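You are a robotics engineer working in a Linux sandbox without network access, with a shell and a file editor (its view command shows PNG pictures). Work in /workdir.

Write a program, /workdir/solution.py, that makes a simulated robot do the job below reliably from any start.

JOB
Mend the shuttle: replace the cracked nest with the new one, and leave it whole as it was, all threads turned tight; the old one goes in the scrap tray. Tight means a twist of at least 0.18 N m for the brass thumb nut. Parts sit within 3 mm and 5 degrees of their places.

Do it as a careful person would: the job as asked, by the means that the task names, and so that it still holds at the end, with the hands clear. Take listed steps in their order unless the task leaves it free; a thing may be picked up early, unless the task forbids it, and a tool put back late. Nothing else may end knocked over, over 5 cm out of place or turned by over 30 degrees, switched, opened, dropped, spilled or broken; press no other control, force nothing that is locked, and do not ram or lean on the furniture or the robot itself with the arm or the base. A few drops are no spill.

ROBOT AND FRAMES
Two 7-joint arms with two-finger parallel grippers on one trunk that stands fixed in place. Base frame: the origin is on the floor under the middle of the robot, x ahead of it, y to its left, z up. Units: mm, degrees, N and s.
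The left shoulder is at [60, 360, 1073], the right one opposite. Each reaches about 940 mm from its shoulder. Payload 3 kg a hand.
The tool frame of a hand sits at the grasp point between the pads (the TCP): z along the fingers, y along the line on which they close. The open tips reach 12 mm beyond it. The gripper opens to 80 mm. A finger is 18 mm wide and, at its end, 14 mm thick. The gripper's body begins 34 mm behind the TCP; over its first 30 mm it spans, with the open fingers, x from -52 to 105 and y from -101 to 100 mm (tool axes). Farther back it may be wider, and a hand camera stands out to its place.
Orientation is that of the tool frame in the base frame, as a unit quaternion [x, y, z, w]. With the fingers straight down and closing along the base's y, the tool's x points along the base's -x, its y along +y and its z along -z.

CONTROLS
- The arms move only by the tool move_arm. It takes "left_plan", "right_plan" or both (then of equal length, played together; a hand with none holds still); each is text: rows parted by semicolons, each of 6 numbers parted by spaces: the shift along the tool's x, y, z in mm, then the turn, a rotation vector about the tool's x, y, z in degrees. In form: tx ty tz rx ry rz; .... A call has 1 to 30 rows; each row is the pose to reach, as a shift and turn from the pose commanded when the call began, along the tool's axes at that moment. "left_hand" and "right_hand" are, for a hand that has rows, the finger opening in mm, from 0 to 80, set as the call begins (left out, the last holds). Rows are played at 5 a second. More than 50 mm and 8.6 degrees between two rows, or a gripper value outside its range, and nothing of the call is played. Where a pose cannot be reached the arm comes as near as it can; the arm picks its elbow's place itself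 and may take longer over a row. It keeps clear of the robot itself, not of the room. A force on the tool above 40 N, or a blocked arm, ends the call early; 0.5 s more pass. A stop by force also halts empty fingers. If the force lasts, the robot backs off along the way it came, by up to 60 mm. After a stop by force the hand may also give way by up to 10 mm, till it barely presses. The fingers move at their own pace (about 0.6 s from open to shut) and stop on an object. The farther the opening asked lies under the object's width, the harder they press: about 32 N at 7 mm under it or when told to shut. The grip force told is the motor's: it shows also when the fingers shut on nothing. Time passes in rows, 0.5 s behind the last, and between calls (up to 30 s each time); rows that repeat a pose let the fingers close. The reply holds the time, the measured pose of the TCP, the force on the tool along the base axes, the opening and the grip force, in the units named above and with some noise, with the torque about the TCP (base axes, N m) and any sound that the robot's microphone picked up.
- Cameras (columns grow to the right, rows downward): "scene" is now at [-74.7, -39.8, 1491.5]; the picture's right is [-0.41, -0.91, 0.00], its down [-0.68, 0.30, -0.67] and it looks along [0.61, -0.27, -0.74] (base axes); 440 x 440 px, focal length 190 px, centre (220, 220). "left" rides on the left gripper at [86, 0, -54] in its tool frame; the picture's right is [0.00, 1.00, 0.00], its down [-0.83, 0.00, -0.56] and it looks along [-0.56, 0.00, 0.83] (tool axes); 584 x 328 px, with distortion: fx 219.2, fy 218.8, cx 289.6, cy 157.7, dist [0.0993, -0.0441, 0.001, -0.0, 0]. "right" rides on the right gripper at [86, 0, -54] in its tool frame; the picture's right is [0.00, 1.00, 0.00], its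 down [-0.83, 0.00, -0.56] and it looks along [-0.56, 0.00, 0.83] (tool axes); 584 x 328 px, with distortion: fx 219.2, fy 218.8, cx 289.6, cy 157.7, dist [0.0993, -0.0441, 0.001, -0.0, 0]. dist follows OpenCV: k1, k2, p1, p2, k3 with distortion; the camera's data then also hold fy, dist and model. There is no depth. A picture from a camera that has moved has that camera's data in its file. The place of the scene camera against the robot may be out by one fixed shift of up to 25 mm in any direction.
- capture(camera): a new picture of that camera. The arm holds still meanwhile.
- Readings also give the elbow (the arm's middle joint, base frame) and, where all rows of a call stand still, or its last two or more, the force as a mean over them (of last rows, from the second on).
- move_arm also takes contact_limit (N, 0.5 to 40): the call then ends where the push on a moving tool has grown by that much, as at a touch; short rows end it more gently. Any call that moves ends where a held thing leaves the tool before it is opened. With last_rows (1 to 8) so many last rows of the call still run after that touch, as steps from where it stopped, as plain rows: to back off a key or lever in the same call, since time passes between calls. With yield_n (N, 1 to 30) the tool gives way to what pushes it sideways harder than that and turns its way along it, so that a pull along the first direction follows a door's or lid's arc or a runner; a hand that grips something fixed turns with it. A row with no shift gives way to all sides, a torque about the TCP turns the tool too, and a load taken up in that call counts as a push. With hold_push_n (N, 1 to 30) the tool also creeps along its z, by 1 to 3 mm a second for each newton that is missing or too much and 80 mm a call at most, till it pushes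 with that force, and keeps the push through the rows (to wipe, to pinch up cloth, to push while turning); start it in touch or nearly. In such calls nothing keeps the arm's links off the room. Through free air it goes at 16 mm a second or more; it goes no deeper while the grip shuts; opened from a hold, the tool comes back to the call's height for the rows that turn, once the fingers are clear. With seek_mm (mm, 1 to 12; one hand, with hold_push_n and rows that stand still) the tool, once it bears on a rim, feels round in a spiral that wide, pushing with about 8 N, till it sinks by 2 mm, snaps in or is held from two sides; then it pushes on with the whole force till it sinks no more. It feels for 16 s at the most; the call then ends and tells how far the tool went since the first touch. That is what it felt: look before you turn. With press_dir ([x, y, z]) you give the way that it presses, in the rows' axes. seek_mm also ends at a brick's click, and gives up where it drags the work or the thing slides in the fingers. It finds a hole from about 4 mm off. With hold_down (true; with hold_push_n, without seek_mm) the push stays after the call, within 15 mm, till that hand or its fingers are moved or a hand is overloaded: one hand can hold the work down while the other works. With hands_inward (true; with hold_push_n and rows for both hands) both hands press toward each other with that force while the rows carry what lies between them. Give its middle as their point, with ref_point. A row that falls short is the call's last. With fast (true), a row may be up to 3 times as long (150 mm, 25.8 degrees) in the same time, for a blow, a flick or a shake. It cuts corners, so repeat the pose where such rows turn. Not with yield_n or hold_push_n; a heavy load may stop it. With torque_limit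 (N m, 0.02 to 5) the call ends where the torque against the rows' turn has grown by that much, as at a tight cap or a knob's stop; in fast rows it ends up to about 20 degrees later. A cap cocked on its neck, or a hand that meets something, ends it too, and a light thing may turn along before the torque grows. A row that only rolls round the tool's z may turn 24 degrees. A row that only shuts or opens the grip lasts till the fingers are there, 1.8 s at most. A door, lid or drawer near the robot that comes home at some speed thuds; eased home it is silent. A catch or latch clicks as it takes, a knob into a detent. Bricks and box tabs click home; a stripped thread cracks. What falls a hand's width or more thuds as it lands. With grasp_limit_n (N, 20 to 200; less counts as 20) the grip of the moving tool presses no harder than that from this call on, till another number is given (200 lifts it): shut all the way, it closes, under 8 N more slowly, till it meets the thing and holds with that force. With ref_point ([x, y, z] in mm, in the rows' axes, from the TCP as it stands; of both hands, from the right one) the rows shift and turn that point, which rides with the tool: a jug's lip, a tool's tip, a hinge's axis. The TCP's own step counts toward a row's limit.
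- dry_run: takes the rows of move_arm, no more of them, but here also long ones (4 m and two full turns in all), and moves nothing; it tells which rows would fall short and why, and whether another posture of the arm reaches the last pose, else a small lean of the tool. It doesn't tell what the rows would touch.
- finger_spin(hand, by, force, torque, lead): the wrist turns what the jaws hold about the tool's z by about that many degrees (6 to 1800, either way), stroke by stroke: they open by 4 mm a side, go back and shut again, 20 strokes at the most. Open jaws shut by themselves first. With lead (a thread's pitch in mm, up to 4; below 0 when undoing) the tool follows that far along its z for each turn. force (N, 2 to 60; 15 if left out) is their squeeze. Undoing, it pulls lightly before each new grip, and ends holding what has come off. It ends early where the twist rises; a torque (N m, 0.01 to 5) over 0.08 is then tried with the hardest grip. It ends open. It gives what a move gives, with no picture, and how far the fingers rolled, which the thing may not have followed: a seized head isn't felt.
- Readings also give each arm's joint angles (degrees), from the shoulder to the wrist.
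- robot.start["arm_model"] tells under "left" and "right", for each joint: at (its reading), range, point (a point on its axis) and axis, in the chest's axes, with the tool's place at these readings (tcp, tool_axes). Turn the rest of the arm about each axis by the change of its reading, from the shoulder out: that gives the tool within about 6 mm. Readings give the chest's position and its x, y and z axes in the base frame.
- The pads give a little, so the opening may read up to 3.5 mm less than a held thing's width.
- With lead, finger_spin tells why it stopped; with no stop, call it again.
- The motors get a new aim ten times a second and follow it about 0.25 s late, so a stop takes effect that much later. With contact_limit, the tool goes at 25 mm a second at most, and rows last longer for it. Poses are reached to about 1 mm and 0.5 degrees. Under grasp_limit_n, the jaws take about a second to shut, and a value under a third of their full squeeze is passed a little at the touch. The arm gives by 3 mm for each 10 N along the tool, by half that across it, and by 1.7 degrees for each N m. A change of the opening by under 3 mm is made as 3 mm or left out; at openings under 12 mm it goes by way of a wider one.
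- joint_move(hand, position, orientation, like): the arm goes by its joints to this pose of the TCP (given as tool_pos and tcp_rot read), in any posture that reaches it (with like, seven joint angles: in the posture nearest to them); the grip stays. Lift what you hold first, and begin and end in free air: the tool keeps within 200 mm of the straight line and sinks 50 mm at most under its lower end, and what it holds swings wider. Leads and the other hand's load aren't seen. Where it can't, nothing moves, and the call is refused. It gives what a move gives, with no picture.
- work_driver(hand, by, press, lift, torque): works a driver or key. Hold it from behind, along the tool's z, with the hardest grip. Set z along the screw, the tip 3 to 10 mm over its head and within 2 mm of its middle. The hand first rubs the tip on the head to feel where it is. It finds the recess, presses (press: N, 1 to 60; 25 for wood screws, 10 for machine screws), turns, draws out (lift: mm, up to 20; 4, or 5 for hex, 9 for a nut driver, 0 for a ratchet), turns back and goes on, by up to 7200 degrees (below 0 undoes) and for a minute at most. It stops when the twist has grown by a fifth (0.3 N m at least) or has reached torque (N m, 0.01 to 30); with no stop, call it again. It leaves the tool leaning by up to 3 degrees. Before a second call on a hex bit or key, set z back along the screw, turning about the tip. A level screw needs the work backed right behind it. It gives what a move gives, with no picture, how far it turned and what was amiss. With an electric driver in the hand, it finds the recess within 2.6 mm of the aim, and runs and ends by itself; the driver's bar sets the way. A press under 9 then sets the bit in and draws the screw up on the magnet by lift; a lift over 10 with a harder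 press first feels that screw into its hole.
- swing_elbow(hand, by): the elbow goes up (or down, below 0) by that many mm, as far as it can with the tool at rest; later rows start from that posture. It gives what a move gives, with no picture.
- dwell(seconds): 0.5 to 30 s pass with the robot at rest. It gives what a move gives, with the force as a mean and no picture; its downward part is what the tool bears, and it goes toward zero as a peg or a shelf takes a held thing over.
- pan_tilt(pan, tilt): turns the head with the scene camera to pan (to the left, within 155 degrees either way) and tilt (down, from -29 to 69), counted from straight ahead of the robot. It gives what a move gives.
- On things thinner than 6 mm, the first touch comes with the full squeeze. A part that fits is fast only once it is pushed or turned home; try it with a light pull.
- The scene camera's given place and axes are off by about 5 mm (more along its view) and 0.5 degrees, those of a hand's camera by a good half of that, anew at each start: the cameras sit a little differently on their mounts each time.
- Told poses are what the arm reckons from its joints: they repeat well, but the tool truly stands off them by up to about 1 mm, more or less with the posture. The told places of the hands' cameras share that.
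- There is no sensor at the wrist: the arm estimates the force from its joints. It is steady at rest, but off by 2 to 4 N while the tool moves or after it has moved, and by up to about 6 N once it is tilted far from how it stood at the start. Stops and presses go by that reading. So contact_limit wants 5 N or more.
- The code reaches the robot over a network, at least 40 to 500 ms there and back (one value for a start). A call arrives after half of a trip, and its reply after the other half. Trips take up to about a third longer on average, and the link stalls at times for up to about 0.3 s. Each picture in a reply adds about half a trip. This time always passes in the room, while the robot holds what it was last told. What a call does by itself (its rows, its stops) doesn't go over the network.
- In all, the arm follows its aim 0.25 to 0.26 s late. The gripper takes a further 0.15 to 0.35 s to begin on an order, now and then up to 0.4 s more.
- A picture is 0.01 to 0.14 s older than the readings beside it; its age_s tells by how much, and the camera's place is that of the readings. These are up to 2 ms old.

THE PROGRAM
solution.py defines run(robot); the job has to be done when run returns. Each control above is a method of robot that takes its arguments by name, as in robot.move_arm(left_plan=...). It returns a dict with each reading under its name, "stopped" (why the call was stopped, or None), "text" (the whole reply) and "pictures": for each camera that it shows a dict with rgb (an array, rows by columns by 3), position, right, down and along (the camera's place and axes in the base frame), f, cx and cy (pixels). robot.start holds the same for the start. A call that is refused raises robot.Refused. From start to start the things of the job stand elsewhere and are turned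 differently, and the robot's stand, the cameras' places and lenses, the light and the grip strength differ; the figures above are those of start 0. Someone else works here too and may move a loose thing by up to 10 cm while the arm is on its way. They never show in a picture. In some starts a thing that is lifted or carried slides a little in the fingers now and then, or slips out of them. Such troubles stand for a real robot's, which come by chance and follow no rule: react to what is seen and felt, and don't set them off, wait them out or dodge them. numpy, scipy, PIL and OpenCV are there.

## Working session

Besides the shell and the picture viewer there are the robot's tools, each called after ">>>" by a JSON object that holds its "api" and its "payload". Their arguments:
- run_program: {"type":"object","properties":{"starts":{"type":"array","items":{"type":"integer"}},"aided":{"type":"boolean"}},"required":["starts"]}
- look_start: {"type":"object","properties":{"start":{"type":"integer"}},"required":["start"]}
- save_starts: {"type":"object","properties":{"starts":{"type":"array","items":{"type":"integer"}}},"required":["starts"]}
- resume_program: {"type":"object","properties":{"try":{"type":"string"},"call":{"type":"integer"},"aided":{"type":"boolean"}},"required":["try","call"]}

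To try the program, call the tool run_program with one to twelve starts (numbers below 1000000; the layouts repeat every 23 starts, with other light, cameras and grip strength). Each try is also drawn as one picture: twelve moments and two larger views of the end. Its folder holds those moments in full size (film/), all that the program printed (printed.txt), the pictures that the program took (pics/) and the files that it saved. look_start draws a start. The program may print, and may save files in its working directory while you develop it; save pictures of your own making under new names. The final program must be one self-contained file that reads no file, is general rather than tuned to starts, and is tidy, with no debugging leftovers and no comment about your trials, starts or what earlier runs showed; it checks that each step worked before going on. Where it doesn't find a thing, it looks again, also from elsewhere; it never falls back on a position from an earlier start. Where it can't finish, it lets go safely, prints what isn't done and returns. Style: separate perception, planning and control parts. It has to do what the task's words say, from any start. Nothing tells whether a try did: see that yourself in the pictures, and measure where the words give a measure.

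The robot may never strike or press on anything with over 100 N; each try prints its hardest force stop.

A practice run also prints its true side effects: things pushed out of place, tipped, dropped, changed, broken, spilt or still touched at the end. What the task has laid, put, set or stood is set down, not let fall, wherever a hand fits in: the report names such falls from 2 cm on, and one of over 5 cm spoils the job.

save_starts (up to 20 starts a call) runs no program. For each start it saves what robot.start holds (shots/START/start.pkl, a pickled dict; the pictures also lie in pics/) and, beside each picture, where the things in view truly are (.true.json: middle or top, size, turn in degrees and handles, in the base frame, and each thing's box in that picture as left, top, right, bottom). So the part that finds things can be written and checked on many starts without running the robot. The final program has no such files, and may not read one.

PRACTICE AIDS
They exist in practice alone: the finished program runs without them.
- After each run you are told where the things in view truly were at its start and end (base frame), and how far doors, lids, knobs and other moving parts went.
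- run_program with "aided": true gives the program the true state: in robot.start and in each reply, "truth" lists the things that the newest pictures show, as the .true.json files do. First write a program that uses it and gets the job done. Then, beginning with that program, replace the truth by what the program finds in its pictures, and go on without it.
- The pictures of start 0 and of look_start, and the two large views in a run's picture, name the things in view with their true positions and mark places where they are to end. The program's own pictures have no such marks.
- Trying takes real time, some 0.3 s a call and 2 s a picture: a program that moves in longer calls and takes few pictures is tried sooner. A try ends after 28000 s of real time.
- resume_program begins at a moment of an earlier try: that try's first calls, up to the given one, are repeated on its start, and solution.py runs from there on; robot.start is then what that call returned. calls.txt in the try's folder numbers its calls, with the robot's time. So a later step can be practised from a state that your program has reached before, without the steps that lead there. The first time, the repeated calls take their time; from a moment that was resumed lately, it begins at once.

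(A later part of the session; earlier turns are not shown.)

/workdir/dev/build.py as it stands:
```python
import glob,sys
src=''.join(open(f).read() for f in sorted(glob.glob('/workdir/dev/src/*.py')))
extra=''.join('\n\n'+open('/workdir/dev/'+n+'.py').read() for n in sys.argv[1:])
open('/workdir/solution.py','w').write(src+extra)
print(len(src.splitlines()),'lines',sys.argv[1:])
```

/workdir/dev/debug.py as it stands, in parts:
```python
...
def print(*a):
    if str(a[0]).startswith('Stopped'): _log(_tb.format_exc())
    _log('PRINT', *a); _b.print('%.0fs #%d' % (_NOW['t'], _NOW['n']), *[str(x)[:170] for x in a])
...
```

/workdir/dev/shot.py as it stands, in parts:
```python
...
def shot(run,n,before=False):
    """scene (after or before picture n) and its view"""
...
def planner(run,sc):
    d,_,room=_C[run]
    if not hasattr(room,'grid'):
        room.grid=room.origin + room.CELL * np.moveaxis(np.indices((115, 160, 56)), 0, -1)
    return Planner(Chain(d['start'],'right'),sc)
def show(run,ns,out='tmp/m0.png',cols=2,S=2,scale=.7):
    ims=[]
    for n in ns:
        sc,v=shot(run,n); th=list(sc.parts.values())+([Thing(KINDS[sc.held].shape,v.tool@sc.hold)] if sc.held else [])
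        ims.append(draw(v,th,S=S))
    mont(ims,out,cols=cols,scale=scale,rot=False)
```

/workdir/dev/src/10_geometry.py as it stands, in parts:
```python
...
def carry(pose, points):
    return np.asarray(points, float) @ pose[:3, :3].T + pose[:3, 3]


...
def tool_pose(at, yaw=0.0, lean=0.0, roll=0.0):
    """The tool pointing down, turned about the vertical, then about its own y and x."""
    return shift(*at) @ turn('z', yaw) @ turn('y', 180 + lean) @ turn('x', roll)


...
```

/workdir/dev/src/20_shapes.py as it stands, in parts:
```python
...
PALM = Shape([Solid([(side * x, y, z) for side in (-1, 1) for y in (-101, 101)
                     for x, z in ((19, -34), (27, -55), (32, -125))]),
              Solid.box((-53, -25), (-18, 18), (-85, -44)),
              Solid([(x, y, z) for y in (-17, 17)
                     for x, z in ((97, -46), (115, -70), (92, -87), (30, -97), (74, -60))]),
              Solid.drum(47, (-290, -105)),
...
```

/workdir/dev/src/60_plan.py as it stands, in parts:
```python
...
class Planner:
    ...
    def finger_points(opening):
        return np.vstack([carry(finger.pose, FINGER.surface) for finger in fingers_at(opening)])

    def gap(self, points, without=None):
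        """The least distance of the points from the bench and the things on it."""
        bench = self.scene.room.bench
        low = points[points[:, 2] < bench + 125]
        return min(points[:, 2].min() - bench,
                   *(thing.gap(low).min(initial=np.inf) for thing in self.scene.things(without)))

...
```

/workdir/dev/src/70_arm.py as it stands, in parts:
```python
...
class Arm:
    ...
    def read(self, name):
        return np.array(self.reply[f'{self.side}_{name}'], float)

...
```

```bash
cd /workdir && cat > tmp/t51.py <<'E'
exec(open('/workdir/dev/shot.py').read())
run='035_start119'
sc,v=shot(run,121); P=planner(run,sc)
for z in (757.8,755,752,747.2):
    tool=tool_pose([846.6,-261.8,z],65.6,-9.9)
    for nm,body in (('palm',PALM.surface),('fingers',P.finger_points(57))):
        pts=carry(tool,body)
        g=sc.room.gap(pts); out=[f'room {g.min():.1f} at {pts[g.argmin()].round()}']
        for n,t in [('shuttle',sc.shuttle)]+list(sc.parts.items()):
            g=t.gap(pts)
            if g.min()<40: out.append(f'{n} {g.min():.1f} at {pts[g.argmin()].round()}')
        print(z,nm,out)
show(run,[121,126,128,130])
E
python tmp/t51.py; cat dev/src/20_shapes.py
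```

```text
757.8 palm ['room 32.0 at [ 944. -292.  795.]', 'shuttle 17.1 at [ 760. -208.  795.]']
757.8 fingers ['room 68.2 at [ 888. -273.  747.]', 'shuttle 13.2 at [ 819. -257.  744.]', 'new nest 7.2 at [ 869. -280.  748.]']
755 palm ['room 32.0 at [ 944. -292.  792.]', 'shuttle 14.3 at [ 760. -208.  792.]']
755 fingers ['room 68.2 at [ 890. -269.  745.]', 'shuttle 10.4 at [ 819. -257.  742.]', 'new nest 7.2 at [ 869. -280.  745.]']
752 palm ['room 30.5 at [ 944. -292.  789.]', 'shuttle 12.2 at [ 760. -208.  789.]', 'new nest 39.8 at [ 890. -299.  784.]']
752 fingers ['room 67.0 at [ 888. -273.  741.]', 'shuttle 7.4 at [ 819. -257.  739.]', 'new nest 7.2 at [ 868. -281.  749.]']
747.2 palm ['room 30.5 at [ 944. -292.  784.]', 'shuttle 12.2 at [ 760. -208.  784.]', 'new nest 35.0 at [ 890. -299.  779.]']
747.2 fingers ['room 67.0 at [ 890. -269.  737.]', 'shuttle 2.6 at [ 819. -257.  734.]', 'new nest 7.2 at [ 868. -281.  744.]']


# =============================================================================
# What is known beforehand: the shapes of the hand and of the parts
# =============================================================================

# The hand, in the tool's frame. A finger's own y starts at its pad.
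CAMERA_SEAT = shift(86.4, 0, -54.2) @ turn('y', -34.2) @ turn('z', 90)
FINGER = Shape([Solid.box((-9, 9), (-1, 14), (-6, 12)),
                Solid([(x, y, z) for x in (-10, 10) for y, z in ((6, -6), (15, -6), (14, -24), (25, -24))]),
                Solid.box((-11, 11), (8, 26), (-36, -22))])
FINGER_MARKS = Shape([Solid.box((-1, 1), (15, 17), (-36, -34))],
                     [[(8.9, 1.5, 9.5), (8.9, 12.5, 9.5)], [(8.9, 9.3, -5), (8.9, 9.3, 9)],
                      [(8.9, 14.2, -5), (8.9, 14.2, 9)], [(7.5, 7.9, -5.9), (-7.5, 7.9, -5.9)],
                      [(-8.9, 1, -5.3), (-8.9, 6.5, -5.3)]], spacing=1.6)
PALM = Shape([Solid([(side * x, y, z) for side in (-1, 1) for y in (-101, 101)
                     for x, z in ((19, -34), (27, -55), (32, -125))]),
              Solid.box((-53, -25), (-18, 18), (-85, -44)),
              Solid([(x, y, z) for y in (-17, 17)
                     for x, z in ((97, -46), (115, -70), (92, -87), (30, -97), (74, -60))]),
              Solid.drum(47, (-290, -105)),
              Solid.drum(24, (-160, -110), -50, -50)])
OPEN = 80.0

# Colours as ranges of hue and a least strength, with the blue mat as the reference.
MAT_CHROMA = np.array([-0.48, -0.30])
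HUES = {'blue': (190, 235, 0.27), 'green': (130, 185, 0.22), 'olive': (80, 130, 0.12),
        'brass': (62, 115, 0.45), 'orange': (5, 75, 0.25)}
MAT_RIM = 14.0

# The thumb nut, from the middle of its head; the collar is below.
NUT = Shape([Solid.drum(13.5, (-5.6, 5.8)), Solid.drum(9.1, (-11.7, -5))],
            [ring(13.2, 6.1), ring(4.0, 5.7), ring(13.1, -5.7), ring(9.1, -11.7), ring(3.9, -11.7)])
NUT_DROP, NUT_WIDTH = 12.0, 27.0
PITCH, THREAD = 1.25, 6.5    # how far it travels on its stud in one turn, and in all

# The nest, from its middle: two stud holes, and a pocket on top.
STUDS = (-38.0, 38.0)
NEST = Shape([Solid.box((-52, 52), (-20, 20), (-11.8, 11.8))],
             [oblong((-51.7, 51.7), (-19.9, 19.9), z) for z in (-11.8, 11.7)]
             + [[(x, y, -11), (x, y, 11)] for x in (-51.7, 51.7) for y in (-19.9, 19.9)]
             + [oblong((-12.9, 12.9), (-7.9, 7.9), 11.7)]
             + [ring(4.6, z, x, count=10) for x in STUDS for z in (-11.8, 11.7)])
NEST_DROP, NEST_WIDTH = 12.0, 40.0
IN_POCKET = list(itertools.product((-8, 0, 8), (-4, 0, 4), [NEST_DROP]))
ROUND_POCKET = list(itertools.product((-21, -8, 8, 21), (-14, 14), [NEST_DROP]))

# The tray, from the middle of its underside.
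TRAY_FLOOR, TRAY_INSIDE = 4.0, np.array([77.0, 52.0])
TRAY = Shape([Solid.box((-75, 75), (-50, 50), (0, TRAY_FLOOR))]
             + [Solid([(x, side * y, z) for x in (-73, 73) for y, z in ((49, 1), (52, 1), (52, 40), (54.5, 40))])
                for side in (-1, 1)]
             + [Solid([(side * x, y, z) for y in (-48, 48) for x, z in ((74, 1), (77, 1), (77, 40), (79.5, 40))])
                for side in (-1, 1)],
             [[(-68, side * 54.3, 39.6), (68, side * 54.3, 39.6)] for side in (-1, 1)]
             + [[(side * 79.3, -43, 39.6), (side * 79.3, 43, 39.6)] for side in (-1, 1)])

# The shuttle, from the bench under the middle of its nest; x points to its end wall and handle.
PLATE_TOP, STUD_TOP = 12.0, 45.0
SHUTTLE = Shape([Solid.box((-79, 100), (-51, 51), (0, PLATE_TOP - 0.2)),
                 Solid.box((100, 105), (-63, 63), (0, 58)),
                 Solid.box((104, 146), (-48, 48), (22, 36))]
                + [Solid.drum(4, (PLATE_TOP - 1, STUD_TOP), x) for x in STUDS],
                [[(100, 51.3, 12), (-79.3, 51.3, 12), (-79.3, -51.3, 12), (100, -51.3, 12)],
                 [(100, -62.9, 58), (100, 62.9, 58)]]
                + [ring(4.6, 13.6, x, y, 10) for x in (-68, 84) for y in (-40, 40)])
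NEST_SEAT = shift(z=PLATE_TOP + NEST_DROP)
NUT_SEATS = [shift(x, 0, PLATE_TOP + 2 * NEST_DROP + NUT_DROP) for x in STUDS]

FLOORS = np.array([0, TRAY_FLOOR, PLATE_TOP, 2 * NEST_DROP, PLATE_TOP + 2 * NEST_DROP, STUD_TOP])


class Kind:
    """A kind of loose part: its shape and colour, the ways it can lie on a level top, and the yaws to try."""

    def __init__(self, shape, colour, rests, yaws, guesses=2):
        self.shape, self.colour, self.yaws, self.guesses = shape, colour, yaws, guesses
        self.rests = [shift(z=-Thing(shape, rest).lowest()) @ rest for rest in rests]


NEST_RESTS = [turn('x', tilt) for tilt in (0, 180, 90, -90)] + [turn('y', 90), turn('y', 90) @ turn('x', 180)]
NUT_KIND = Kind(NUT, 'brass', [turn('x', tilt) for tilt in (0, 180, 90, 54)], range(0, 360, 30), 3)
NEW_KIND = Kind(NEST, 'green', NEST_RESTS, range(0, 180, 15))
OLD_KIND = Kind(NEST, 'olive', NEST_RESTS, range(0, 180, 15))
TRAY_KIND = Kind(TRAY, 'orange', [np.eye(4)], range(0, 180, 15), 6)
NUTS = ('first nut', 'second nut')
KINDS = {'tray': TRAY_KIND, 'old nest': OLD_KIND, 'new nest': NEW_KIND, **dict.fromkeys(NUTS, NUT_KIND)}
SEATS = {'old nest': NEST_SEAT, 'new nest': NEST_SEAT, **dict(zip(NUTS, NUT_SEATS))}
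AS_FOUND = {name: Thing(KINDS[name].shape, SEATS[name]) for name in ('old nest', *NUTS)}


def fingers_at(opening, shape=FINGER):
    """Both fingers in the tool's frame."""
    return [Thing(shape, np.diag([1.0, side, 1.0, 1.0]) @ shift(y=opening / 2)) for side in (1, -1)]
```

View /workdir/runs/035_start119/film.png

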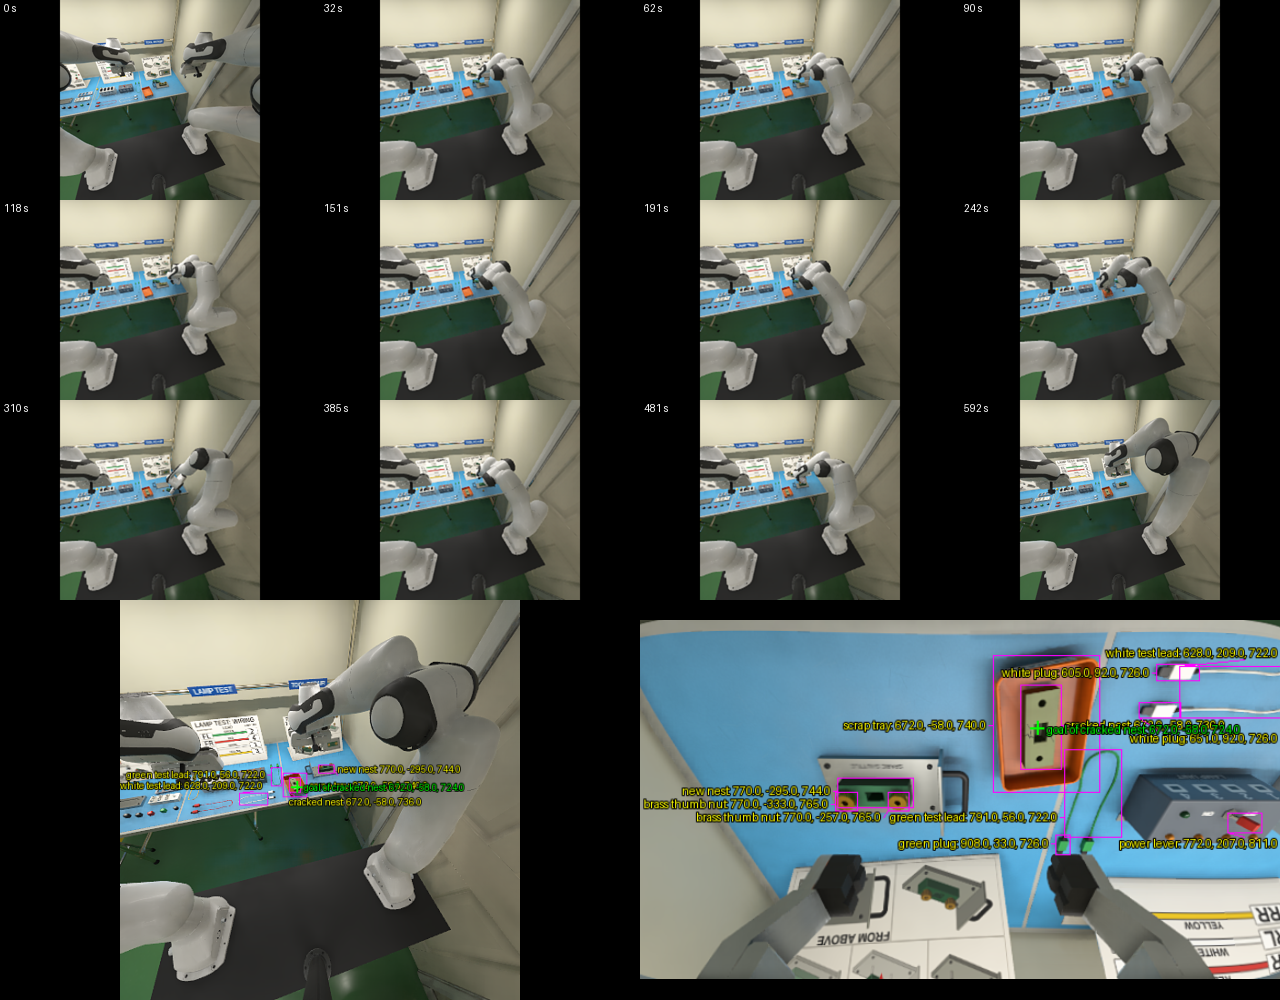

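```bash
cd /workdir && for r in 035_start115 035_start121; do echo == $r; grep -B4 -A4 'passed its limit' runs/$r/log.txt | sed -E 's/ +/ /g' | cut -c1-330; done
```

```text
== 035_start115
 409.0 #187 move_ plan=2 hand=0.0 -> [ 769.6 -283.3 770.3] [57.9 0. -0.2] w 26.7 g 35.7 F [0.8, -0.9, 1.5] Tz -0.14 j3,4 [2.3, 83.6] ey -334.0 
 411.5 #188 move_ plan=8 torque_limit=0.21 -> [ 769.7 -283. 770.3] [50.6 0.1 -0.2] w 26.7 g 35.8 F [0.7, 0.2, 1.7] Tz -0.3 j3,4 [1.0, 83.6] ey -330.2 stopped in row 6 (right hand): the torque grew by the amount asked; the commanded pose is now the measured one
 413.1 #189 move_ plan=2 hand=39.0 -> [ 769.7 -282.5 770.5] [58.9 0.1 -0.1] w 38.6 g 0.1 F [-0.9, 0.5, 1.2] Tz -0.02 j3,4 [2.5, 83.6] ey -334.1 
 414.4 #190 move_ plan=2 hand=0.0 -> [ 769.8 -282.9 770.4] [58.2 0.1 -0.1] w 26.7 g 36.2 F [-1.6, 0.1, 2.8] Tz 0.06 j3,4 [2.4, 83.5] ey -333.9 
 415.6 #191 move_ plan=4 torque_limit=0.54 -> [ 769.8 -282.9 770.4] [46.5 0. -0.3] w 26.7 g 35.5 F [-2.0, -0.2, 2.4] Tz 0.33 j3,4 [0.5, 83.5] ey -328.8 stops so far: 1, the hardest at 40 N | stopped in row 2 (right hand): the force on the tool passed its limit at 40 N (the readings are from after the stop); the
 417.1 #192 move_ plan=2 hand=39.0 -> [ 769.5 -283.1 770.4] [57.7 -0. -0.3] w 38.7 g 0.0 F [-2.1, 0.7, 1.4] Tz 0.12 j3,4 [2.6, 83.6] ey -334.9 stops so far: 1, the hardest at 40 N
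 418.4 #193 move_ plan=2 hand=0.0 -> [ 769.7 -283.1 770.4] [57.9 -0.2 0.1] w 26.7 g 36.1 F [-1.5, 1.0, 1.1] Tz -0.12 j3,4 [2.6, 83.9] ey -335.1 stops so far: 1, the hardest at 40 N
 419.6 #194 move_ plan=8 torque_limit=0.21 -> [ 769.7 -283.1 770.5] [57.2 -0.2 -0.1] w 26.7 g 36.1 F [-3.6, 1.0, 2.3] Tz 0.05 j3,4 [2.6, 83.7] ey -335.1 stops so far: 1, the hardest at 40 N | stopped in row 2 (right hand): the torque grew by the amount asked; the commanded pose is now the measured one
 421.1 #195 move_ plan=1 hand=38.7 -> [ 769.7 -283.1 770.4] [57.2 -0.3 0. ] w 38.6 g 0.0 F [-0.6, 0.3, 0.1] Tz 0.12 j3,4 [2.6, 83.8] ey -335.1 stops so far: 1, the hardest at 40 N
== 035_start121
 542.2 #245 move_ plan=2 hand=0.0 -> [ 770.6 -257.9 773.1] [120.1 0.1 -0.2] w 26.8 g 38.0 F [0.3, 1.2, 0.5] Tz 0.17 j3,4 [20.7, 81.6] ey -374.0 
 545.1 #246 move_ plan=10 torque_limit=0.3 -> [ 770.4 -257. 772.4] [-100.3 0.2 -0.1] w 26.8 g 38.5 F [-0.8, 3.0, -1.2] Tz 0.08 j3,4 [-18.7, 82.1] ey -265.1 
 548.4 #247 move_ plan=11 hand=39.0 -> [ 770.2 -257. 772.6] [120.4 0.1 0.2] w 38.8 g 0.1 F [-0.3, 0.3, -0.6] Tz 0.05 j3,4 [21.1, 82.0] ey -374.9 
 549.7 #248 move_ plan=2 hand=0.0 -> [ 770.4 -257.8 772.3] [119.8 -0.3 -0.2] w 26.9 g 38.0 F [-0.4, 0.3, -0.1] Tz 0.17 j3,4 [21.2, 81.4] ey -375.0 
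 552.7 #249 move_ plan=10 torque_limit=0.3 -> [ 771. -259. 771.9] [-68.2 0.4 0. ] w 26.9 g 38.5 F [-1.2, 1.7, 0.4] Tz 0.1 j3,4 [-12.6, 82.0] ey -283.1 stops so far: 1, the hardest at 40 N | stopped in row 10 (right hand): the force on the tool passed its limit at 40 N (the readings are from after the stop); th
 552.7 #249 NIP_UP second nut -100 120
 555.4 #250 move_ plan=7 hand=39.0 -> [ 770.5 -258.1 772. ] [58.4 -0.1 -0.4] w 38.9 g 0.2 F [0.4, 0.6, -1.0] Tz 0.02 j3,4 [10.6, 81.9] ey -347.0 stops so far: 1, the hardest at 40 N
 556.7 #251 move_ plan=2 hand=0.0 -> [ 769.8 -257.9 772. ] [57.5 -0.3 -0.1] w 26.7 g 38.2 F [0.7, 1.0, -0.9] Tz -0.04 j3,4 [10.4, 82.6] ey -346.0 stops so far: 1, the hardest at 40 N
 558.1 #252 move_ plan=4 torque_limit=0.54 -> [ 769.5 -257.8 772.2] [23.3 -0.5 -0. ] w 26.9 g 37.7 F [-1.5, 0.9, -0.3] Tz 0.26 j3,4 [4.0, 83.3] ey -328.0 stops so far: 2, the hardest at 40 N | stopped in row 3 (right hand): the force on the tool passed its limit at 40 N (the readings are from after the stop); the
 560.0 #253 move_ plan=3 hand=39.0 -> [ 769.4 -256.8 771.8] [58.2 0.1 -0.1] w 38.9 g 0.1 F [-0.8, 0.9, -1.8] Tz 0.18 j3,4 [10.3, 82.5] ey -345.2 stops so far: 2, the hardest at 40 N
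 561.8 #254 move_ plan=2 hand=0.0 -> [ 770.2 -257.5 772. ] [57.5 0.1 -0.1] w 26.7 g 37.1 F [-5.3, 0.7, 0.3] Tz 0.14 j3,4 [10.2, 82.2] ey -345.2 stops so far: 2, the hardest at 40 N
 563.9 #255 move_ plan=8 torque_limit=0.21 -> [ 770. -257.8 772. ] [53.7 0.1 0.1] w 26.6 g 37.4 F [-2.7, -0.2, 0.0] Tz 0.02 j3,4 [9.5, 82.5] ey -343.0 stops so far: 2, the hardest at 40 N | stopped in row 4 (right hand): the torque grew by the amount asked; the commanded pose is now the measured one
 565.6 #256 move_ plan=2 hand=39.0 -> [ 770. -257.5 772.1] [58.3 0.1 0.1] w 38.6 g 0.0 F [-0.9, 0.1, -0.7] Tz 0.07 j3,4 [10.3, 82.5] ey -345.0 stops so far: 2, the hardest at 40 N
```

```bash
cd /workdir && python dev/build.py debug inject
```

```text
2027 lines ['debug', 'inject']
```

>>> {"api": "run_program", "payload": {"starts": [125,126,127,128,129,131,133,134,139,142,153,155], "aided": true}}

```text
start 125: the program ran to its end; ended at 692 s after 332 calls; force stops 0; side effects: none; picture: runs/036_start125/film.png
truly, at the start (base frame, mm): new nest middle [657.0, -432.0, 732.0], turned -16.0 degrees; brass thumb nut middle [770.0, -207.0, 765.0], turned -90.0 degrees; brass thumb nut middle [770.0, -283.0, 765.0], turned -90.0 degrees; cracked nest middle [770.0, -245.0, 744.0], turned -90.0 degrees; scrap tray top [813.0, -40.0, 724.0], turned -112.0 degrees; white plug middle [605.0, 142.0, 726.0], turned 180.0 degrees; white plug middle [651.0, 142.0, 726.0], turned -180.0 degrees
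truly, at the end (base frame, mm): new nest middle [770.0, -245.0, 744.0], turned 90.0 degrees; brass thumb nut middle [770.0, -207.0, 765.0], turned 78.0 degrees; brass thumb nut middle [770.0, -283.0, 765.0], turned 22.0 degrees; cracked nest middle [812.0, -40.0, 736.0], turned 157.0 degrees; scrap tray top [813.0, -40.0, 724.0], turned -112.0 degrees; scrap tray middle [813.0, -40.0, 740.0], turned -112.0 degrees; white test lead middle [628.0, 259.0, 722.0]; white plug middle [605.0, 142.0, 726.0], turned 180.0 degrees; power lever middle [772.0, 257.0, 811.0], turned to -22.0 degrees (shut -22.0, open 22.0); white plug middle [651.0, 142.0, 726.0], turned -180.0 degrees; green test lead middle [791.0, 106.0, 722.0]
truly, parts that move: power lever turns from -22 (shut) to 22 (open) degrees: -22 at the start, -22 to -22 on the way, -22 at the end
109s #58 Trouble: the first nut slipped out of the fingers
205s #106 Trouble: the second nut slipped out of the fingers
243s #125 Trouble: the old nest slipped out of the fingers
322s #158 Trouble: the new nest slipped out of the fingers
692s #332 The shuttle is mended.

start 126: the program ran to its end; ended at 622 s after 320 calls; force stops 0; side effects: none; picture: runs/036_start126/film.png
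truly, at the start (base frame, mm): new nest middle [696.0, -390.0, 732.0], turned 49.0 degrees; brass thumb nut middle [770.0, -283.0, 765.0], turned -90.0 degrees; cracked nest middle [770.0, -245.0, 744.0], turned -90.0 degrees; scrap tray top [796.0, -29.0, 724.0], turned -115.0 degrees; white plug middle [605.0, 142.0, 726.0], turned 180.0 degrees; white plug middle [651.0, 142.0, 726.0], turned -180.0 degrees
truly, at the end (base frame, mm): new nest middle [770.0, -245.0, 744.0], turned -90.0 degrees; brass thumb nut middle [770.0, -207.0, 765.0], turned 139.0 degrees; brass thumb nut middle [770.0, -283.0, 765.0], turned 30.0 degrees; cracked nest middle [801.0, -30.0, 736.0], turned -25.0 degrees; scrap tray top [796.0, -29.0, 724.0], turned -115.0 degrees; scrap tray middle [796.0, -29.0, 740.0], turned -115.0 degrees; white test lead middle [628.0, 259.0, 722.0]; white plug middle [605.0, 142.0, 726.0], turned 180.0 degrees; power lever middle [772.0, 257.0, 811.0], turned to -22.0 degrees (shut -22.0, open 22.0); white plug middle [651.0, 142.0, 726.0], turned -180.0 degrees; green test lead middle [791.0, 106.0, 722.0]
truly, parts that move: power lever turns from -22 (shut) to 22 (open) degrees: -22 at the start, -22 to -22 on the way, -22 at the end
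114s #59 Trouble: the first nut slipped out of the fingers
238s #120 Trouble: the old nest slipped out of the fingers
271s #139 Trouble: the new nest slipped out of the fingers
445s #231 Trouble: the second nut slipped out of the fingers
458s #239 Trouble: the second nut has moved
471s #247 Trouble: stopped in row 1 (right hand): the force on the tool changed by as much as was asked; the commanded pose now lies on the row's line, as far along as the tool got
622s #320 The shuttle is mended.

start 127: the program ran to its end; ended at 1037 s after 428 calls; force stops 1, the hardest at 40 N; side effects: none; picture: runs/036_start127/film.png
truly, at the start (base frame, mm): new nest middle [684.0, -404.0, 732.0], turned 154.0 degrees; brass thumb nut middle [770.0, -207.0, 765.0], turned -90.0 degrees; brass thumb nut middle [770.0, -283.0, 765.0], turned -90.0 degrees; cracked nest middle [770.0, -245.0, 744.0], turned -90.0 degrees; scrap tray top [845.0, -47.0, 724.0], turned -101.0 degrees; white plug middle [605.0, 142.0, 726.0], turned 180.0 degrees; white plug middle [651.0, 142.0, 726.0], turned -180.0 degrees
truly, at the end (base frame, mm): new nest middle [770.0, -245.0, 744.0], turned -90.0 degrees; brass thumb nut middle [634.0, -205.0, 729.0], turned 70.0 degrees; brass thumb nut middle [695.0, -268.0, 734.0], turned 90.0 degrees; cracked nest middle [847.0, -48.0, 736.0], turned 169.0 degrees; scrap tray top [845.0, -47.0, 724.0], turned -101.0 degrees; scrap tray middle [845.0, -47.0, 740.0], turned -101.0 degrees; white test lead middle [628.0, 259.0, 722.0]; white plug middle [605.0, 142.0, 726.0], turned 180.0 degrees; power lever middle [772.0, 257.0, 811.0], turned to -22.0 degrees (shut -22.0, open 22.0); white plug middle [651.0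, 142.0, 726.0], turned -180.0 degrees; green test lead middle [791.0, 106.0, 722.0]
truly, parts that move: power lever turns from -22 (shut) to 22 (open) degrees: -22 at the start, -22 to -22 on the way, -22 at the end
31s #21 Trouble: stopped in row 2 (right hand): the force on the tool passed its limit at 40 N (the readings are from after the stop); the commanded pose is now the measured one
44s #32 Trouble: the arm fell short of its aim
136s #79 Trouble: the first nut slipped out of the fingers
203s #100 Trouble: the first nut is not where it was
249s #117 Trouble: the arm fell short of its aim
374s #186 Trouble: the old nest slipped out of the fingers
462s #230 Trouble: the new nest slipped out of the fingers
644s #289 Trouble: the new nest cannot be found
809s #341 Trouble: the new nest cannot be found
939s #389 Trouble: there seems to be no room to grasp the first nut
1031s #426 Trouble: the new nest is not on the shuttle
1037s #428 Not done: the new nest is not on the shuttle; the first nut is not tight on the new nest; the second nut is not tight on the new nest

start 128: the program ran to its end; ended at 646 s after 332 calls; force stops 0; side effects: none; picture: runs/036_start128/film.png
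truly, at the start (base frame, mm): new nest middle [691.0, -343.0, 732.0], turned 171.0 degrees; brass thumb nut middle [770.0, -207.0, 765.0], turned -90.0 degrees; brass thumb nut middle [770.0, -283.0, 765.0], turned -90.0 degrees; cracked nest middle [770.0, -245.0, 744.0], turned -90.0 degrees; scrap tray top [655.0, -38.0, 724.0], turned -86.0 degrees; white plug middle [605.0, 142.0, 726.0], turned 180.0 degrees; white plug middle [651.0, 142.0, 726.0], turned -180.0 degrees; scrap tray middle [655.0, -38.0, 740.0], turned -86.0 degrees; white test lead middle [628.0, 259.0, 722.0]; power lever middle [772.0, 257.0, 811.0], turned to -22.0 degrees (shut -22.0, open 22.0); green test lead middle [791.0, 106.0, 722.0]
truly, at the end (base frame, mm): new nest middle [771.0, -245.0, 744.0], turned -90.0 degrees; brass thumb nut middle [770.0, -207.0, 765.0], turned -158.0 degrees; brass thumb nut middle [770.0, -283.0, 765.0], turned 145.0 degrees; cracked nest middle [664.0, -19.0, 736.0], turned 163.0 degrees; scrap tray top [654.0, -35.0, 724.0], turned -87.0 degrees; scrap tray middle [654.0, -35.0, 740.0], turned -87.0 degrees; white test lead middle [628.0, 259.0, 722.0]; white plug middle [605.0, 142.0, 726.0], turned 180.0 degrees; power lever middle [772.0, 257.0, 811.0], turned to -22.0 degrees (shut -22.0, open 22.0); white plug middle [651.0, 142.0, 726.0], turned -180.0 degrees; green test lead middle [791.0, 106.0, 722.0]
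truly, parts that move: power lever turns from -22 (shut) to 22 (open) degrees: -22 at the start, -22 to -22 on the way, -22 at the end
118s #59 Trouble: the first nut slipped out of the fingers
256s #127 Trouble: the old nest slipped out of the fingers
298s #150 Trouble: the new nest slipped out of the fingers
504s #260 Trouble: the second nut slipped out of the fingers
518s #268 Trouble: the second nut has moved
530s #276 Trouble: stopped in row 1 (right hand): the force on the tool changed by as much as was asked; the commanded pose now lies on the row's line, as far along as the tool got
646s #332 The shuttle is mended.

start 129: the program ran to its end; ended at 1016 s after 496 calls; force stops 0; side effects: none; picture: runs/036_start129/film.png
truly, at the start (base frame, mm): new nest middle [644.0, -236.0, 732.0], turned 57.0 degrees; brass thumb nut middle [770.0, -207.0, 765.0], turned -90.0 degrees; brass thumb nut middle [770.0, -283.0, 765.0], turned -90.0 degrees; cracked nest middle [770.0, -245.0, 744.0], turned -90.0 degrees; scrap tray top [783.0, -3.0, 724.0], turned -84.0 degrees; white plug middle [605.0, 142.0, 726.0], turned 180.0 degrees; white plug middle [651.0, 142.0, 726.0], turned -180.0 degrees; white test lead middle [628.0, 259.0, 722.0]; power lever middle [772.0, 257.0, 811.0], turned to -22.0 degrees (shut -22.0, open 22.0); scrap tray middle [783.0, -3.0, 740.0], turned -84.0 degrees; green test lead middle [791.0, 106.0, 722.0]
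truly, at the end (base frame, mm): new nest middle [770.0, -245.0, 744.0], turned 90.0 degrees; brass thumb nut middle [770.0, -207.0, 765.0], turned 93.0 degrees; brass thumb nut middle [770.0, -283.0, 765.0], turned -30.0 degrees; cracked nest middle [772.0, -4.0, 744.0], turned -174.0 degrees; scrap tray top [783.0, -3.0, 724.0], turned -84.0 degrees; scrap tray middle [783.0, -3.0, 740.0], turned -84.0 degrees; white test lead middle [628.0, 259.0, 722.0]; white plug middle [605.0, 142.0, 726.0], turned 180.0 degrees; power lever middle [772.0, 257.0, 811.0], turned to -22.0 degrees (shut -22.0, open 22.0); white plug middle [651.0, 142.0, 726.0], turned -180.0 degrees; green test lead middle [791.0, 106.0, 722.0]
truly, parts that move: power lever turns from -22 (shut) to 22 (open) degrees: -22 at the start, -22 to -22 on the way, -22 at the end
201s #101 Trouble: the second nut slipped out of the fingers
220s #113 Trouble: stopped in row 1 (right hand): the force on the tool changed by as much as was asked; the commanded pose now lies on the row's line, as far along as the tool got
229s #119 Trouble: the second nut slipped out of the fingers
254s #136 Trouble: the old nest slipped out of the fingers
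320s #175 Trouble: the new nest slipped out of the fingers
383s #193 Trouble: the new nest slipped out of the fingers
515s #249 Trouble: the new nest slipped out of the fingers
688s #329 Trouble: the first nut slipped out of the fingers
726s #349 Trouble: the first nut slipped out of the fingers
1016s #496 The shuttle is mended.

start 131: the program ran to its end; ended at 1701 s after 573 calls; force stops 1, the hardest at 40 N; side effects: none; picture: runs/036_start131/film.png
truly, at the start (base frame, mm): new nest middle [709.0, -411.0, 732.0], turned 169.0 degrees; brass thumb nut middle [770.0, -207.0, 765.0], turned -90.0 degrees; brass thumb nut middle [770.0, -283.0, 765.0], turned -90.0 degrees; cracked nest middle [770.0, -245.0, 744.0], turned -90.0 degrees; scrap tray top [700.0, -30.0, 724.0], turned -71.0 degrees; scrap tray middle [700.0, -30.0, 740.0], turned -71.0 degrees; white plug middle [605.0, 142.0, 726.0], turned 180.0 degrees; white plug middle [651.0, 142.0, 726.0], turned -180.0 degrees; green test lead middle [791.0, 106.0, 722.0]; power lever middle [772.0, 257.0, 811.0], turned to -22.0 degrees (shut -22.0, open 22.0); white test lead middle [628.0, 259.0, 722.0]; green plug middle [908.0, 83.0, 726.0], turned -90.0 degrees; green plug middle [908.0, 129.0, 726.0], turned -90.0 degrees
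truly, at the end (base frame, mm): new nest middle [770.0, -245.0, 744.0], turned -90.0 degrees; brass thumb nut middle [770.0, -207.0, 765.0], turned -120.0 degrees; brass thumb nut middle [770.0, -283.0, 765.0], turned 171.0 degrees; cracked nest middle [746.0, -78.0, 740.0], turned -158.0 degrees; scrap tray top [702.0, -23.0, 724.0], turned -68.0 degrees; scrap tray middle [702.0, -23.0, 740.0], turned -68.0 degrees; white test lead middle [628.0, 259.0, 722.0]; leaflet middle [954.0, -210.0, 853.0], turned -93.0 degrees; white plug middle [605.0, 142.0, 726.0], turned 180.0 degrees; power lever middle [772.0, 257.0, 811.0], turned to -22.0 degrees (shut -22.0, open 22.0); white plug middle [651.0, 142.0, 726.0], turned -180.0 degrees; green test lead middle [791.0, 106.0, 722.0]
truly, parts that move: power lever turns from -22 (shut) to 22 (open) degrees: -22 at the start, -22 to -22 on the way, -22 at the end
131s #58 Trouble: the first nut slipped out of the fingers
301s #134 Trouble: the old nest slipped out of the fingers
334s #145 Trouble: there seems to be no room to grasp the old nest
421s #162 Trouble: the fingers shut to 26 mm, not on something of 24 mm
452s #175 Trouble: the fingers shut to 27 mm, not on something of 24 mm
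476s #186 Trouble: the fingers shut to 27 mm, not on something of 24 mm
500s #197 Trouble: the fingers shut to 27 mm, not on something of 24 mm
524s #208 Trouble: the fingers shut to 27 mm, not on something of 24 mm
547s #219 Trouble: the fingers shut to 27 mm, not on something of 24 mm
578s #235 Trouble: the new nest slipped out of the fingers
671s #270 Trouble: the fingers shut to 27 mm, not on something of 24 mm
696s #281 Trouble: the fingers shut to 27 mm, not on something of 24 mm
720s #292 Trouble: the fingers shut to 27 mm, not on something of 24 mm
745s #303 Trouble: the fingers shut to 27 mm, not on something of 24 mm
771s #314 Trouble: the fingers shut to 27 mm, not on something of 24 mm
775s #316 Trouble: there seems to be no room to grasp the old nest
905s #358 Trouble: the fingers shut to 27 mm, not on something of 24 mm
913s #362 Trouble: there seems to be no room to grasp the old nest
960s #370 Trouble: there seems to be no room to grasp the old nest
1008s #378 Trouble: there seems to be no room to grasp the old nest
1166s #431 Trouble: there seems to be no room to grasp the old nest
1212s #439 Trouble: there seems to be no room to grasp the old nest
1260s #447 Trouble: there seems to be no room to grasp the old nest
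1338s #469 Trouble: the second nut slipped out of the fingers
1384s #491 Trouble: there seems to be no room to grasp the old nest
1437s #502 Trouble: there seems to be no room to grasp the old nest
1597s #556 Trouble: there seems to be no room to grasp the old nest
1646s #564 Trouble: there seems to be no room to grasp the old nest
1700s #573 Not done: the old nest is not in the scrap tray

start 133: the program ran to its end; ended at 744 s after 394 calls; force stops 0; side effects: nest nut on the floor; picture: runs/036_start133/film.png
truly, at the start (base frame, mm): new nest middle [658.0, -394.0, 732.0], turned 20.0 degrees; brass thumb nut middle [770.0, -257.0, 765.0], turned -90.0 degrees; brass thumb nut middle [770.0, -333.0, 765.0], turned -90.0 degrees; cracked nest middle [770.0, -295.0, 744.0], turned -90.0 degrees; scrap tray top [712.0, -42.0, 724.0], turned -94.0 degrees; white plug middle [605.0, 92.0, 726.0], turned 180.0 degrees; white plug middle [651.0, 92.0, 726.0], turned -180.0 degrees; scrap tray middle [712.0, -42.0, 740.0], turned -94.0 degrees; white test lead middle [628.0, 209.0, 722.0]; power lever middle [772.0, 207.0, 811.0], turned to -22.0 degrees (shut -22.0, open 22.0); green test lead middle [791.0, 56.0, 722.0]
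truly, at the end (base frame, mm): new nest middle [770.0, -295.0, 744.0], turned -90.0 degrees; brass thumb nut middle [219.0, -531.0, 9.0], turned -76.0 degrees; brass thumb nut middle [770.0, -333.0, 765.0], turned 117.0 degrees; cracked nest middle [711.0, -42.0, 736.0], turned -4.0 degrees; scrap tray top [712.0, -42.0, 724.0], turned -94.0 degrees; scrap tray middle [712.0, -42.0, 740.0], turned -94.0 degrees; white test lead middle [628.0, 209.0, 722.0]; white plug middle [651.0, 92.0, 726.0], turned -180.0 degrees; white plug middle [605.0, 92.0, 726.0], turned 180.0 degrees; power lever middle [772.0, 207.0, 811.0], turned to -22.0 degrees (shut -22.0, open 22.0); green test lead middle [791.0, 56.0, 722.0]; leaflet middle [979.0, -267.0, 853.0], turned -98.0 degrees; green plug middle [908.0, 33.0, 726.0], turned -90.0 degrees
truly, parts that move: power lever turns from -22 (shut) to 22 (open) degrees: -22 at the start, -22 to -22 on the way, -22 at the end
104s #58 Trouble: the first nut slipped out of the fingers
218s #119 Trouble: the old nest slipped out of the fingers
292s #159 Trouble: the new nest slipped out of the fingers
477s #258 Trouble: the second nut slipped out of the fingers
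605s #323 Trouble: the second nut cannot be found
741s #393 Trouble: the second nut cannot be found
744s #394 Not done: the second nut is not tight on the new nest

start 134: the program ran to its end; ended at 877 s after 394 calls; force stops 2, the hardest at 40 N; side effects: none; picture: runs/036_start134/film.png
truly, at the start (base frame, mm): new nest middle [653.0, -299.0, 732.0], turned -91.0 degrees; brass thumb nut middle [770.0, -207.0, 765.0], turned -90.0 degrees; brass thumb nut middle [770.0, -283.0, 765.0], turned -90.0 degrees; cracked nest middle [770.0, -245.0, 744.0], turned -90.0 degrees; scrap tray top [713.0, -6.0, 724.0], turned -100.0 degrees; white plug middle [605.0, 142.0, 726.0], turned 180.0 degrees; white plug middle [651.0, 142.0, 726.0], turned -180.0 degrees
truly, at the end (base frame, mm): new nest middle [770.0, -245.0, 744.0], turned 89.0 degrees; brass thumb nut middle [770.0, -207.0, 765.0], turned 116.0 degrees; brass thumb nut middle [770.0, -283.0, 765.0], turned -35.0 degrees; cracked nest middle [711.0, -6.0, 736.0], turned 170.0 degrees; scrap tray top [713.0, -6.0, 724.0], turned -100.0 degrees; scrap tray middle [713.0, -6.0, 740.0], turned -100.0 degrees; white test lead middle [628.0, 259.0, 722.0]; white plug middle [605.0, 142.0, 726.0], turned 180.0 degrees; power lever middle [772.0, 257.0, 811.0], turned to -22.0 degrees (shut -22.0, open 22.0); white plug middle [651.0, 142.0, 726.0], turned -180.0 degrees; green test lead middle [791.0, 106.0, 722.0]
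truly, parts that move: power lever turns from -22 (shut) to 22 (open) degrees: -22 at the start, -22 to -22 on the way, -22 at the end
120s #59 Trouble: the first nut slipped out of the fingers
262s #126 Trouble: the old nest slipped out of the fingers
448s #205 Trouble: the new nest slipped out of the fingers
528s #232 Trouble: stopped in row 1 (right hand): the force on the tool passed its limit at 40 N (the readings are from after the stop); the commanded pose is now the measured one
877s #394 The shuttle is mended.

start 139: the program ran to its end; ended at 490 s after 206 calls; force stops 0; side effects: none; picture: runs/036_start139/film.png
truly, at the start (base frame, mm): new nest middle [824.0, -380.0, 732.0], turned 61.0 degrees; brass thumb nut middle [770.0, -207.0, 765.0], turned -90.0 degrees; brass thumb nut middle [770.0, -283.0, 765.0], turned -90.0 degrees; cracked nest middle [770.0, -245.0, 744.0], turned -90.0 degrees; scrap tray top [695.0, -41.0, 724.0], turned -89.0 degrees; white plug middle [605.0, 142.0, 726.0], turned 180.0 degrees; white plug middle [651.0, 142.0, 726.0], turned -180.0 degrees; scrap tray middle [695.0, -41.0, 740.0], turned -89.0 degrees; white test lead middle [628.0, 259.0, 722.0]; power lever middle [772.0, 257.0, 811.0], turned to -22.0 degrees (shut -22.0, open 22.0); green test lead middle [791.0, 106.0, 722.0]
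truly, at the end (base frame, mm): new nest middle [636.0, -365.0, 772.0], turned -75.0 degrees; brass thumb nut middle [669.0, -198.0, 729.0], turned 96.0 degrees; brass thumb nut middle [656.0, -275.0, 729.0], turned 91.0 degrees; cracked nest middle [694.0, -40.0, 736.0], turned -14.0 degrees; scrap tray top [695.0, -41.0, 724.0], turned -89.0 degrees; scrap tray middle [695.0, -41.0, 740.0], turned -89.0 degrees; white test lead middle [628.0, 259.0, 722.0]; power lever middle [772.0, 257.0, 811.0], turned to -22.0 degrees (shut -22.0, open 22.0); white plug middle [605.0, 142.0, 726.0], turned 180.0 degrees; white plug middle [651.0, 142.0, 726.0], turned -180.0 degrees; green test lead middle [791.0, 106.0, 722.0]
truly, parts that move: power lever turns from -22 (shut) to 22 (open) degrees: -22 at the start, -22 to -22 on the way, -22 at the end
225s #107 Trouble: the second nut slipped out of the fingers
273s #130 Trouble: the old nest slipped out of the fingers
302s #147 Trouble: the new nest slipped out of the fingers
381s #177 Trouble: the new nest does not go down over the studs
461s #203 Trouble: there is no clear way for the hand
461s #203 Trouble: there is no clear way for the hand
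461s #203 Trouble: there is no clear way for the hand
490s #206 Not done: the new nest is not on the shuttle; the first nut is not tight on the new nest; the second nut is not tight on the new nest

start 142: the program ran to its end; ended at 753 s after 413 calls; force stops 0; side effects: none; picture: runs/036_start142/film.png
truly, at the start (base frame, mm): new nest middle [864.0, -220.0, 732.0], turned -114.0 degrees; brass thumb nut middle [770.0, -257.0, 765.0], turned -90.0 degrees; brass thumb nut middle [770.0, -333.0, 765.0], turned -90.0 degrees; cracked nest middle [770.0, -295.0, 744.0], turned -90.0 degrees; scrap tray top [672.0, -58.0, 724.0], turned -81.0 degrees; white plug middle [605.0, 92.0, 726.0], turned 180.0 degrees; white plug middle [651.0, 92.0, 726.0], turned -180.0 degrees; white test lead middle [628.0, 209.0, 722.0]; scrap tray middle [672.0, -58.0, 740.0], turned -81.0 degrees; power lever middle [772.0, 207.0, 811.0], turned to -22.0 degrees (shut -22.0, open 22.0); green test lead middle [791.0, 56.0, 722.0]
truly, at the end (base frame, mm): new nest middle [770.0, -294.0, 744.0], turned -90.0 degrees; brass thumb nut middle [770.0, -257.0, 765.0], turned -166.0 degrees; brass thumb nut middle [770.0, -333.0, 765.0], turned 22.0 degrees; cracked nest middle [674.0, -58.0, 736.0], turned -171.0 degrees; scrap tray top [672.0, -58.0, 724.0], turned -81.0 degrees; scrap tray middle [672.0, -58.0, 740.0], turned -81.0 degrees; white test lead middle [628.0, 209.0, 722.0]; white plug middle [651.0, 92.0, 726.0], turned -180.0 degrees; white plug middle [605.0, 92.0, 726.0], turned 180.0 degrees; power lever middle [772.0, 207.0, 811.0], turned to -22.0 degrees (shut -22.0, open 22.0); green test lead middle [791.0, 56.0, 722.0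]; green plug middle [908.0, 33.0, 726.0], turned -90.0 degrees
truly, parts that move: power lever turns from -22 (shut) to 22 (open) degrees: -22 at the start, -22 to -22 on the way, -22 at the end
103s #55 Trouble: the first nut slipped out of the fingers
215s #113 Trouble: the old nest slipped out of the fingers
330s #175 Trouble: the new nest slipped out of the fingers
359s #193 Trouble: the new nest slipped out of the fingers
551s #304 Trouble: the second nut slipped out of the fingers
565s #314 Trouble: stopped in row 1 (right hand): the force on the tool changed by as much as was asked; the commanded pose now lies on the row's line, as far along as the tool got
569s #316 Trouble: the second nut slipped out of the fingers
753s #413 The shuttle is mended.

start 153: the program ran to its end; ended at 602 s after 330 calls; force stops 0; side effects: none; picture: runs/036_start153/film.png
truly, at the start (base frame, mm): new nest middle [878.0, -218.0, 732.0], turned 40.0 degrees; brass thumb nut middle [770.0, -207.0, 765.0], turned -90.0 degrees; brass thumb nut middle [770.0, -283.0, 765.0], turned -90.0 degrees; cracked nest middle [770.0, -245.0, 744.0], turned -90.0 degrees; scrap tray top [732.0, -29.0, 724.0], turned -52.0 degrees; white plug middle [605.0, 142.0, 726.0], turned 180.0 degrees; white plug middle [651.0, 142.0, 726.0], turned -180.0 degrees; white test lead middle [628.0, 259.0, 722.0]; scrap tray middle [732.0, -29.0, 740.0], turned -52.0 degrees; power lever middle [772.0, 257.0, 811.0], turned to -22.0 degrees (shut -22.0, open 22.0); green test lead middle [791.0, 106.0, 722.0]
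truly, at the end (base frame, mm): new nest middle [770.0, -245.0, 744.0], turned 90.0 degrees; brass thumb nut middle [770.0, -207.0, 765.0], turned -159.0 degrees; brass thumb nut middle [770.0, -283.0, 765.0], turned 23.0 degrees; cracked nest middle [742.0, -58.0, 736.0], turned -139.0 degrees; scrap tray top [732.0, -29.0, 724.0], turned -52.0 degrees; scrap tray middle [732.0, -29.0, 740.0], turned -52.0 degrees; white test lead middle [628.0, 259.0, 722.0]; white plug middle [605.0, 142.0, 726.0], turned 180.0 degrees; power lever middle [772.0, 257.0, 811.0], turned to -22.0 degrees (shut -22.0, open 22.0); white plug middle [651.0, 142.0, 726.0], turned -180.0 degrees; green test lead middle [791.0, 106.0, 722.0]
truly, parts that move: power lever turns from -22 (shut) to 22 (open) degrees: -22 at the start, -22 to -22 on the way, -22 at the end
219s #117 Trouble: the old nest slipped out of the fingers
247s #135 Trouble: the new nest slipped out of the fingers
402s #223 Trouble: the second nut slipped out of the fingers
478s #264 Trouble: the second nut slipped out of the fingers
602s #330 The shuttle is mended.

start 155: the program ran to its end; ended at 675 s after 361 calls; force stops 0; side effects: none; picture: runs/036_start155/film.png
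truly, at the start (base frame, mm): new nest middle [900.0, -343.0, 732.0], turned -128.0 degrees; brass thumb nut middle [770.0, -207.0, 765.0], turned -90.0 degrees; brass thumb nut middle [770.0, -283.0, 765.0], turned -90.0 degrees; cracked nest middle [770.0, -245.0, 744.0], turned -90.0 degrees; scrap tray top [678.0, -37.0, 724.0], turned -69.0 degrees; scrap tray middle [678.0, -37.0, 740.0], turned -69.0 degrees; white plug middle [605.0, 142.0, 726.0], turned 180.0 degrees; white plug middle [651.0, 142.0, 726.0], turned -180.0 degrees; power lever middle [772.0, 257.0, 811.0], turned to -22.0 degrees (shut -22.0, open 22.0); green test lead middle [791.0, 106.0, 722.0]; white test lead middle [628.0, 259.0, 722.0]
truly, at the end (base frame, mm): new nest middle [769.0, -245.0, 744.0], turned -90.0 degrees; brass thumb nut middle [770.0, -207.0, 765.0], turned 61.0 degrees; brass thumb nut middle [770.0, -283.0, 765.0], turned 55.0 degrees; cracked nest middle [665.0, -42.0, 744.0], turned 21.0 degrees; scrap tray top [678.0, -37.0, 724.0], turned -69.0 degrees; scrap tray middle [678.0, -37.0, 740.0], turned -69.0 degrees; white test lead middle [628.0, 259.0, 722.0]; white plug middle [605.0, 142.0, 726.0], turned 180.0 degrees; power lever middle [772.0, 257.0, 811.0], turned to -22.0 degrees (shut -22.0, open 22.0); white plug middle [651.0, 142.0, 726.0], turned -180.0 degrees; green test lead middle [791.0, 106.0, 722.0]
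truly, parts that move: power lever turns from -22 (shut) to 22 (open) degrees: -22 at the start, -22 to -22 on the way, -22 at the end
106s #58 Trouble: the first nut slipped out of the fingers
208s #112 Trouble: the second nut slipped out of the fingers
257s #144 Trouble: the old nest slipped out of the fingers
328s #185 Trouble: the new nest slipped out of the fingers
675s #361 The shuttle is mended.
```

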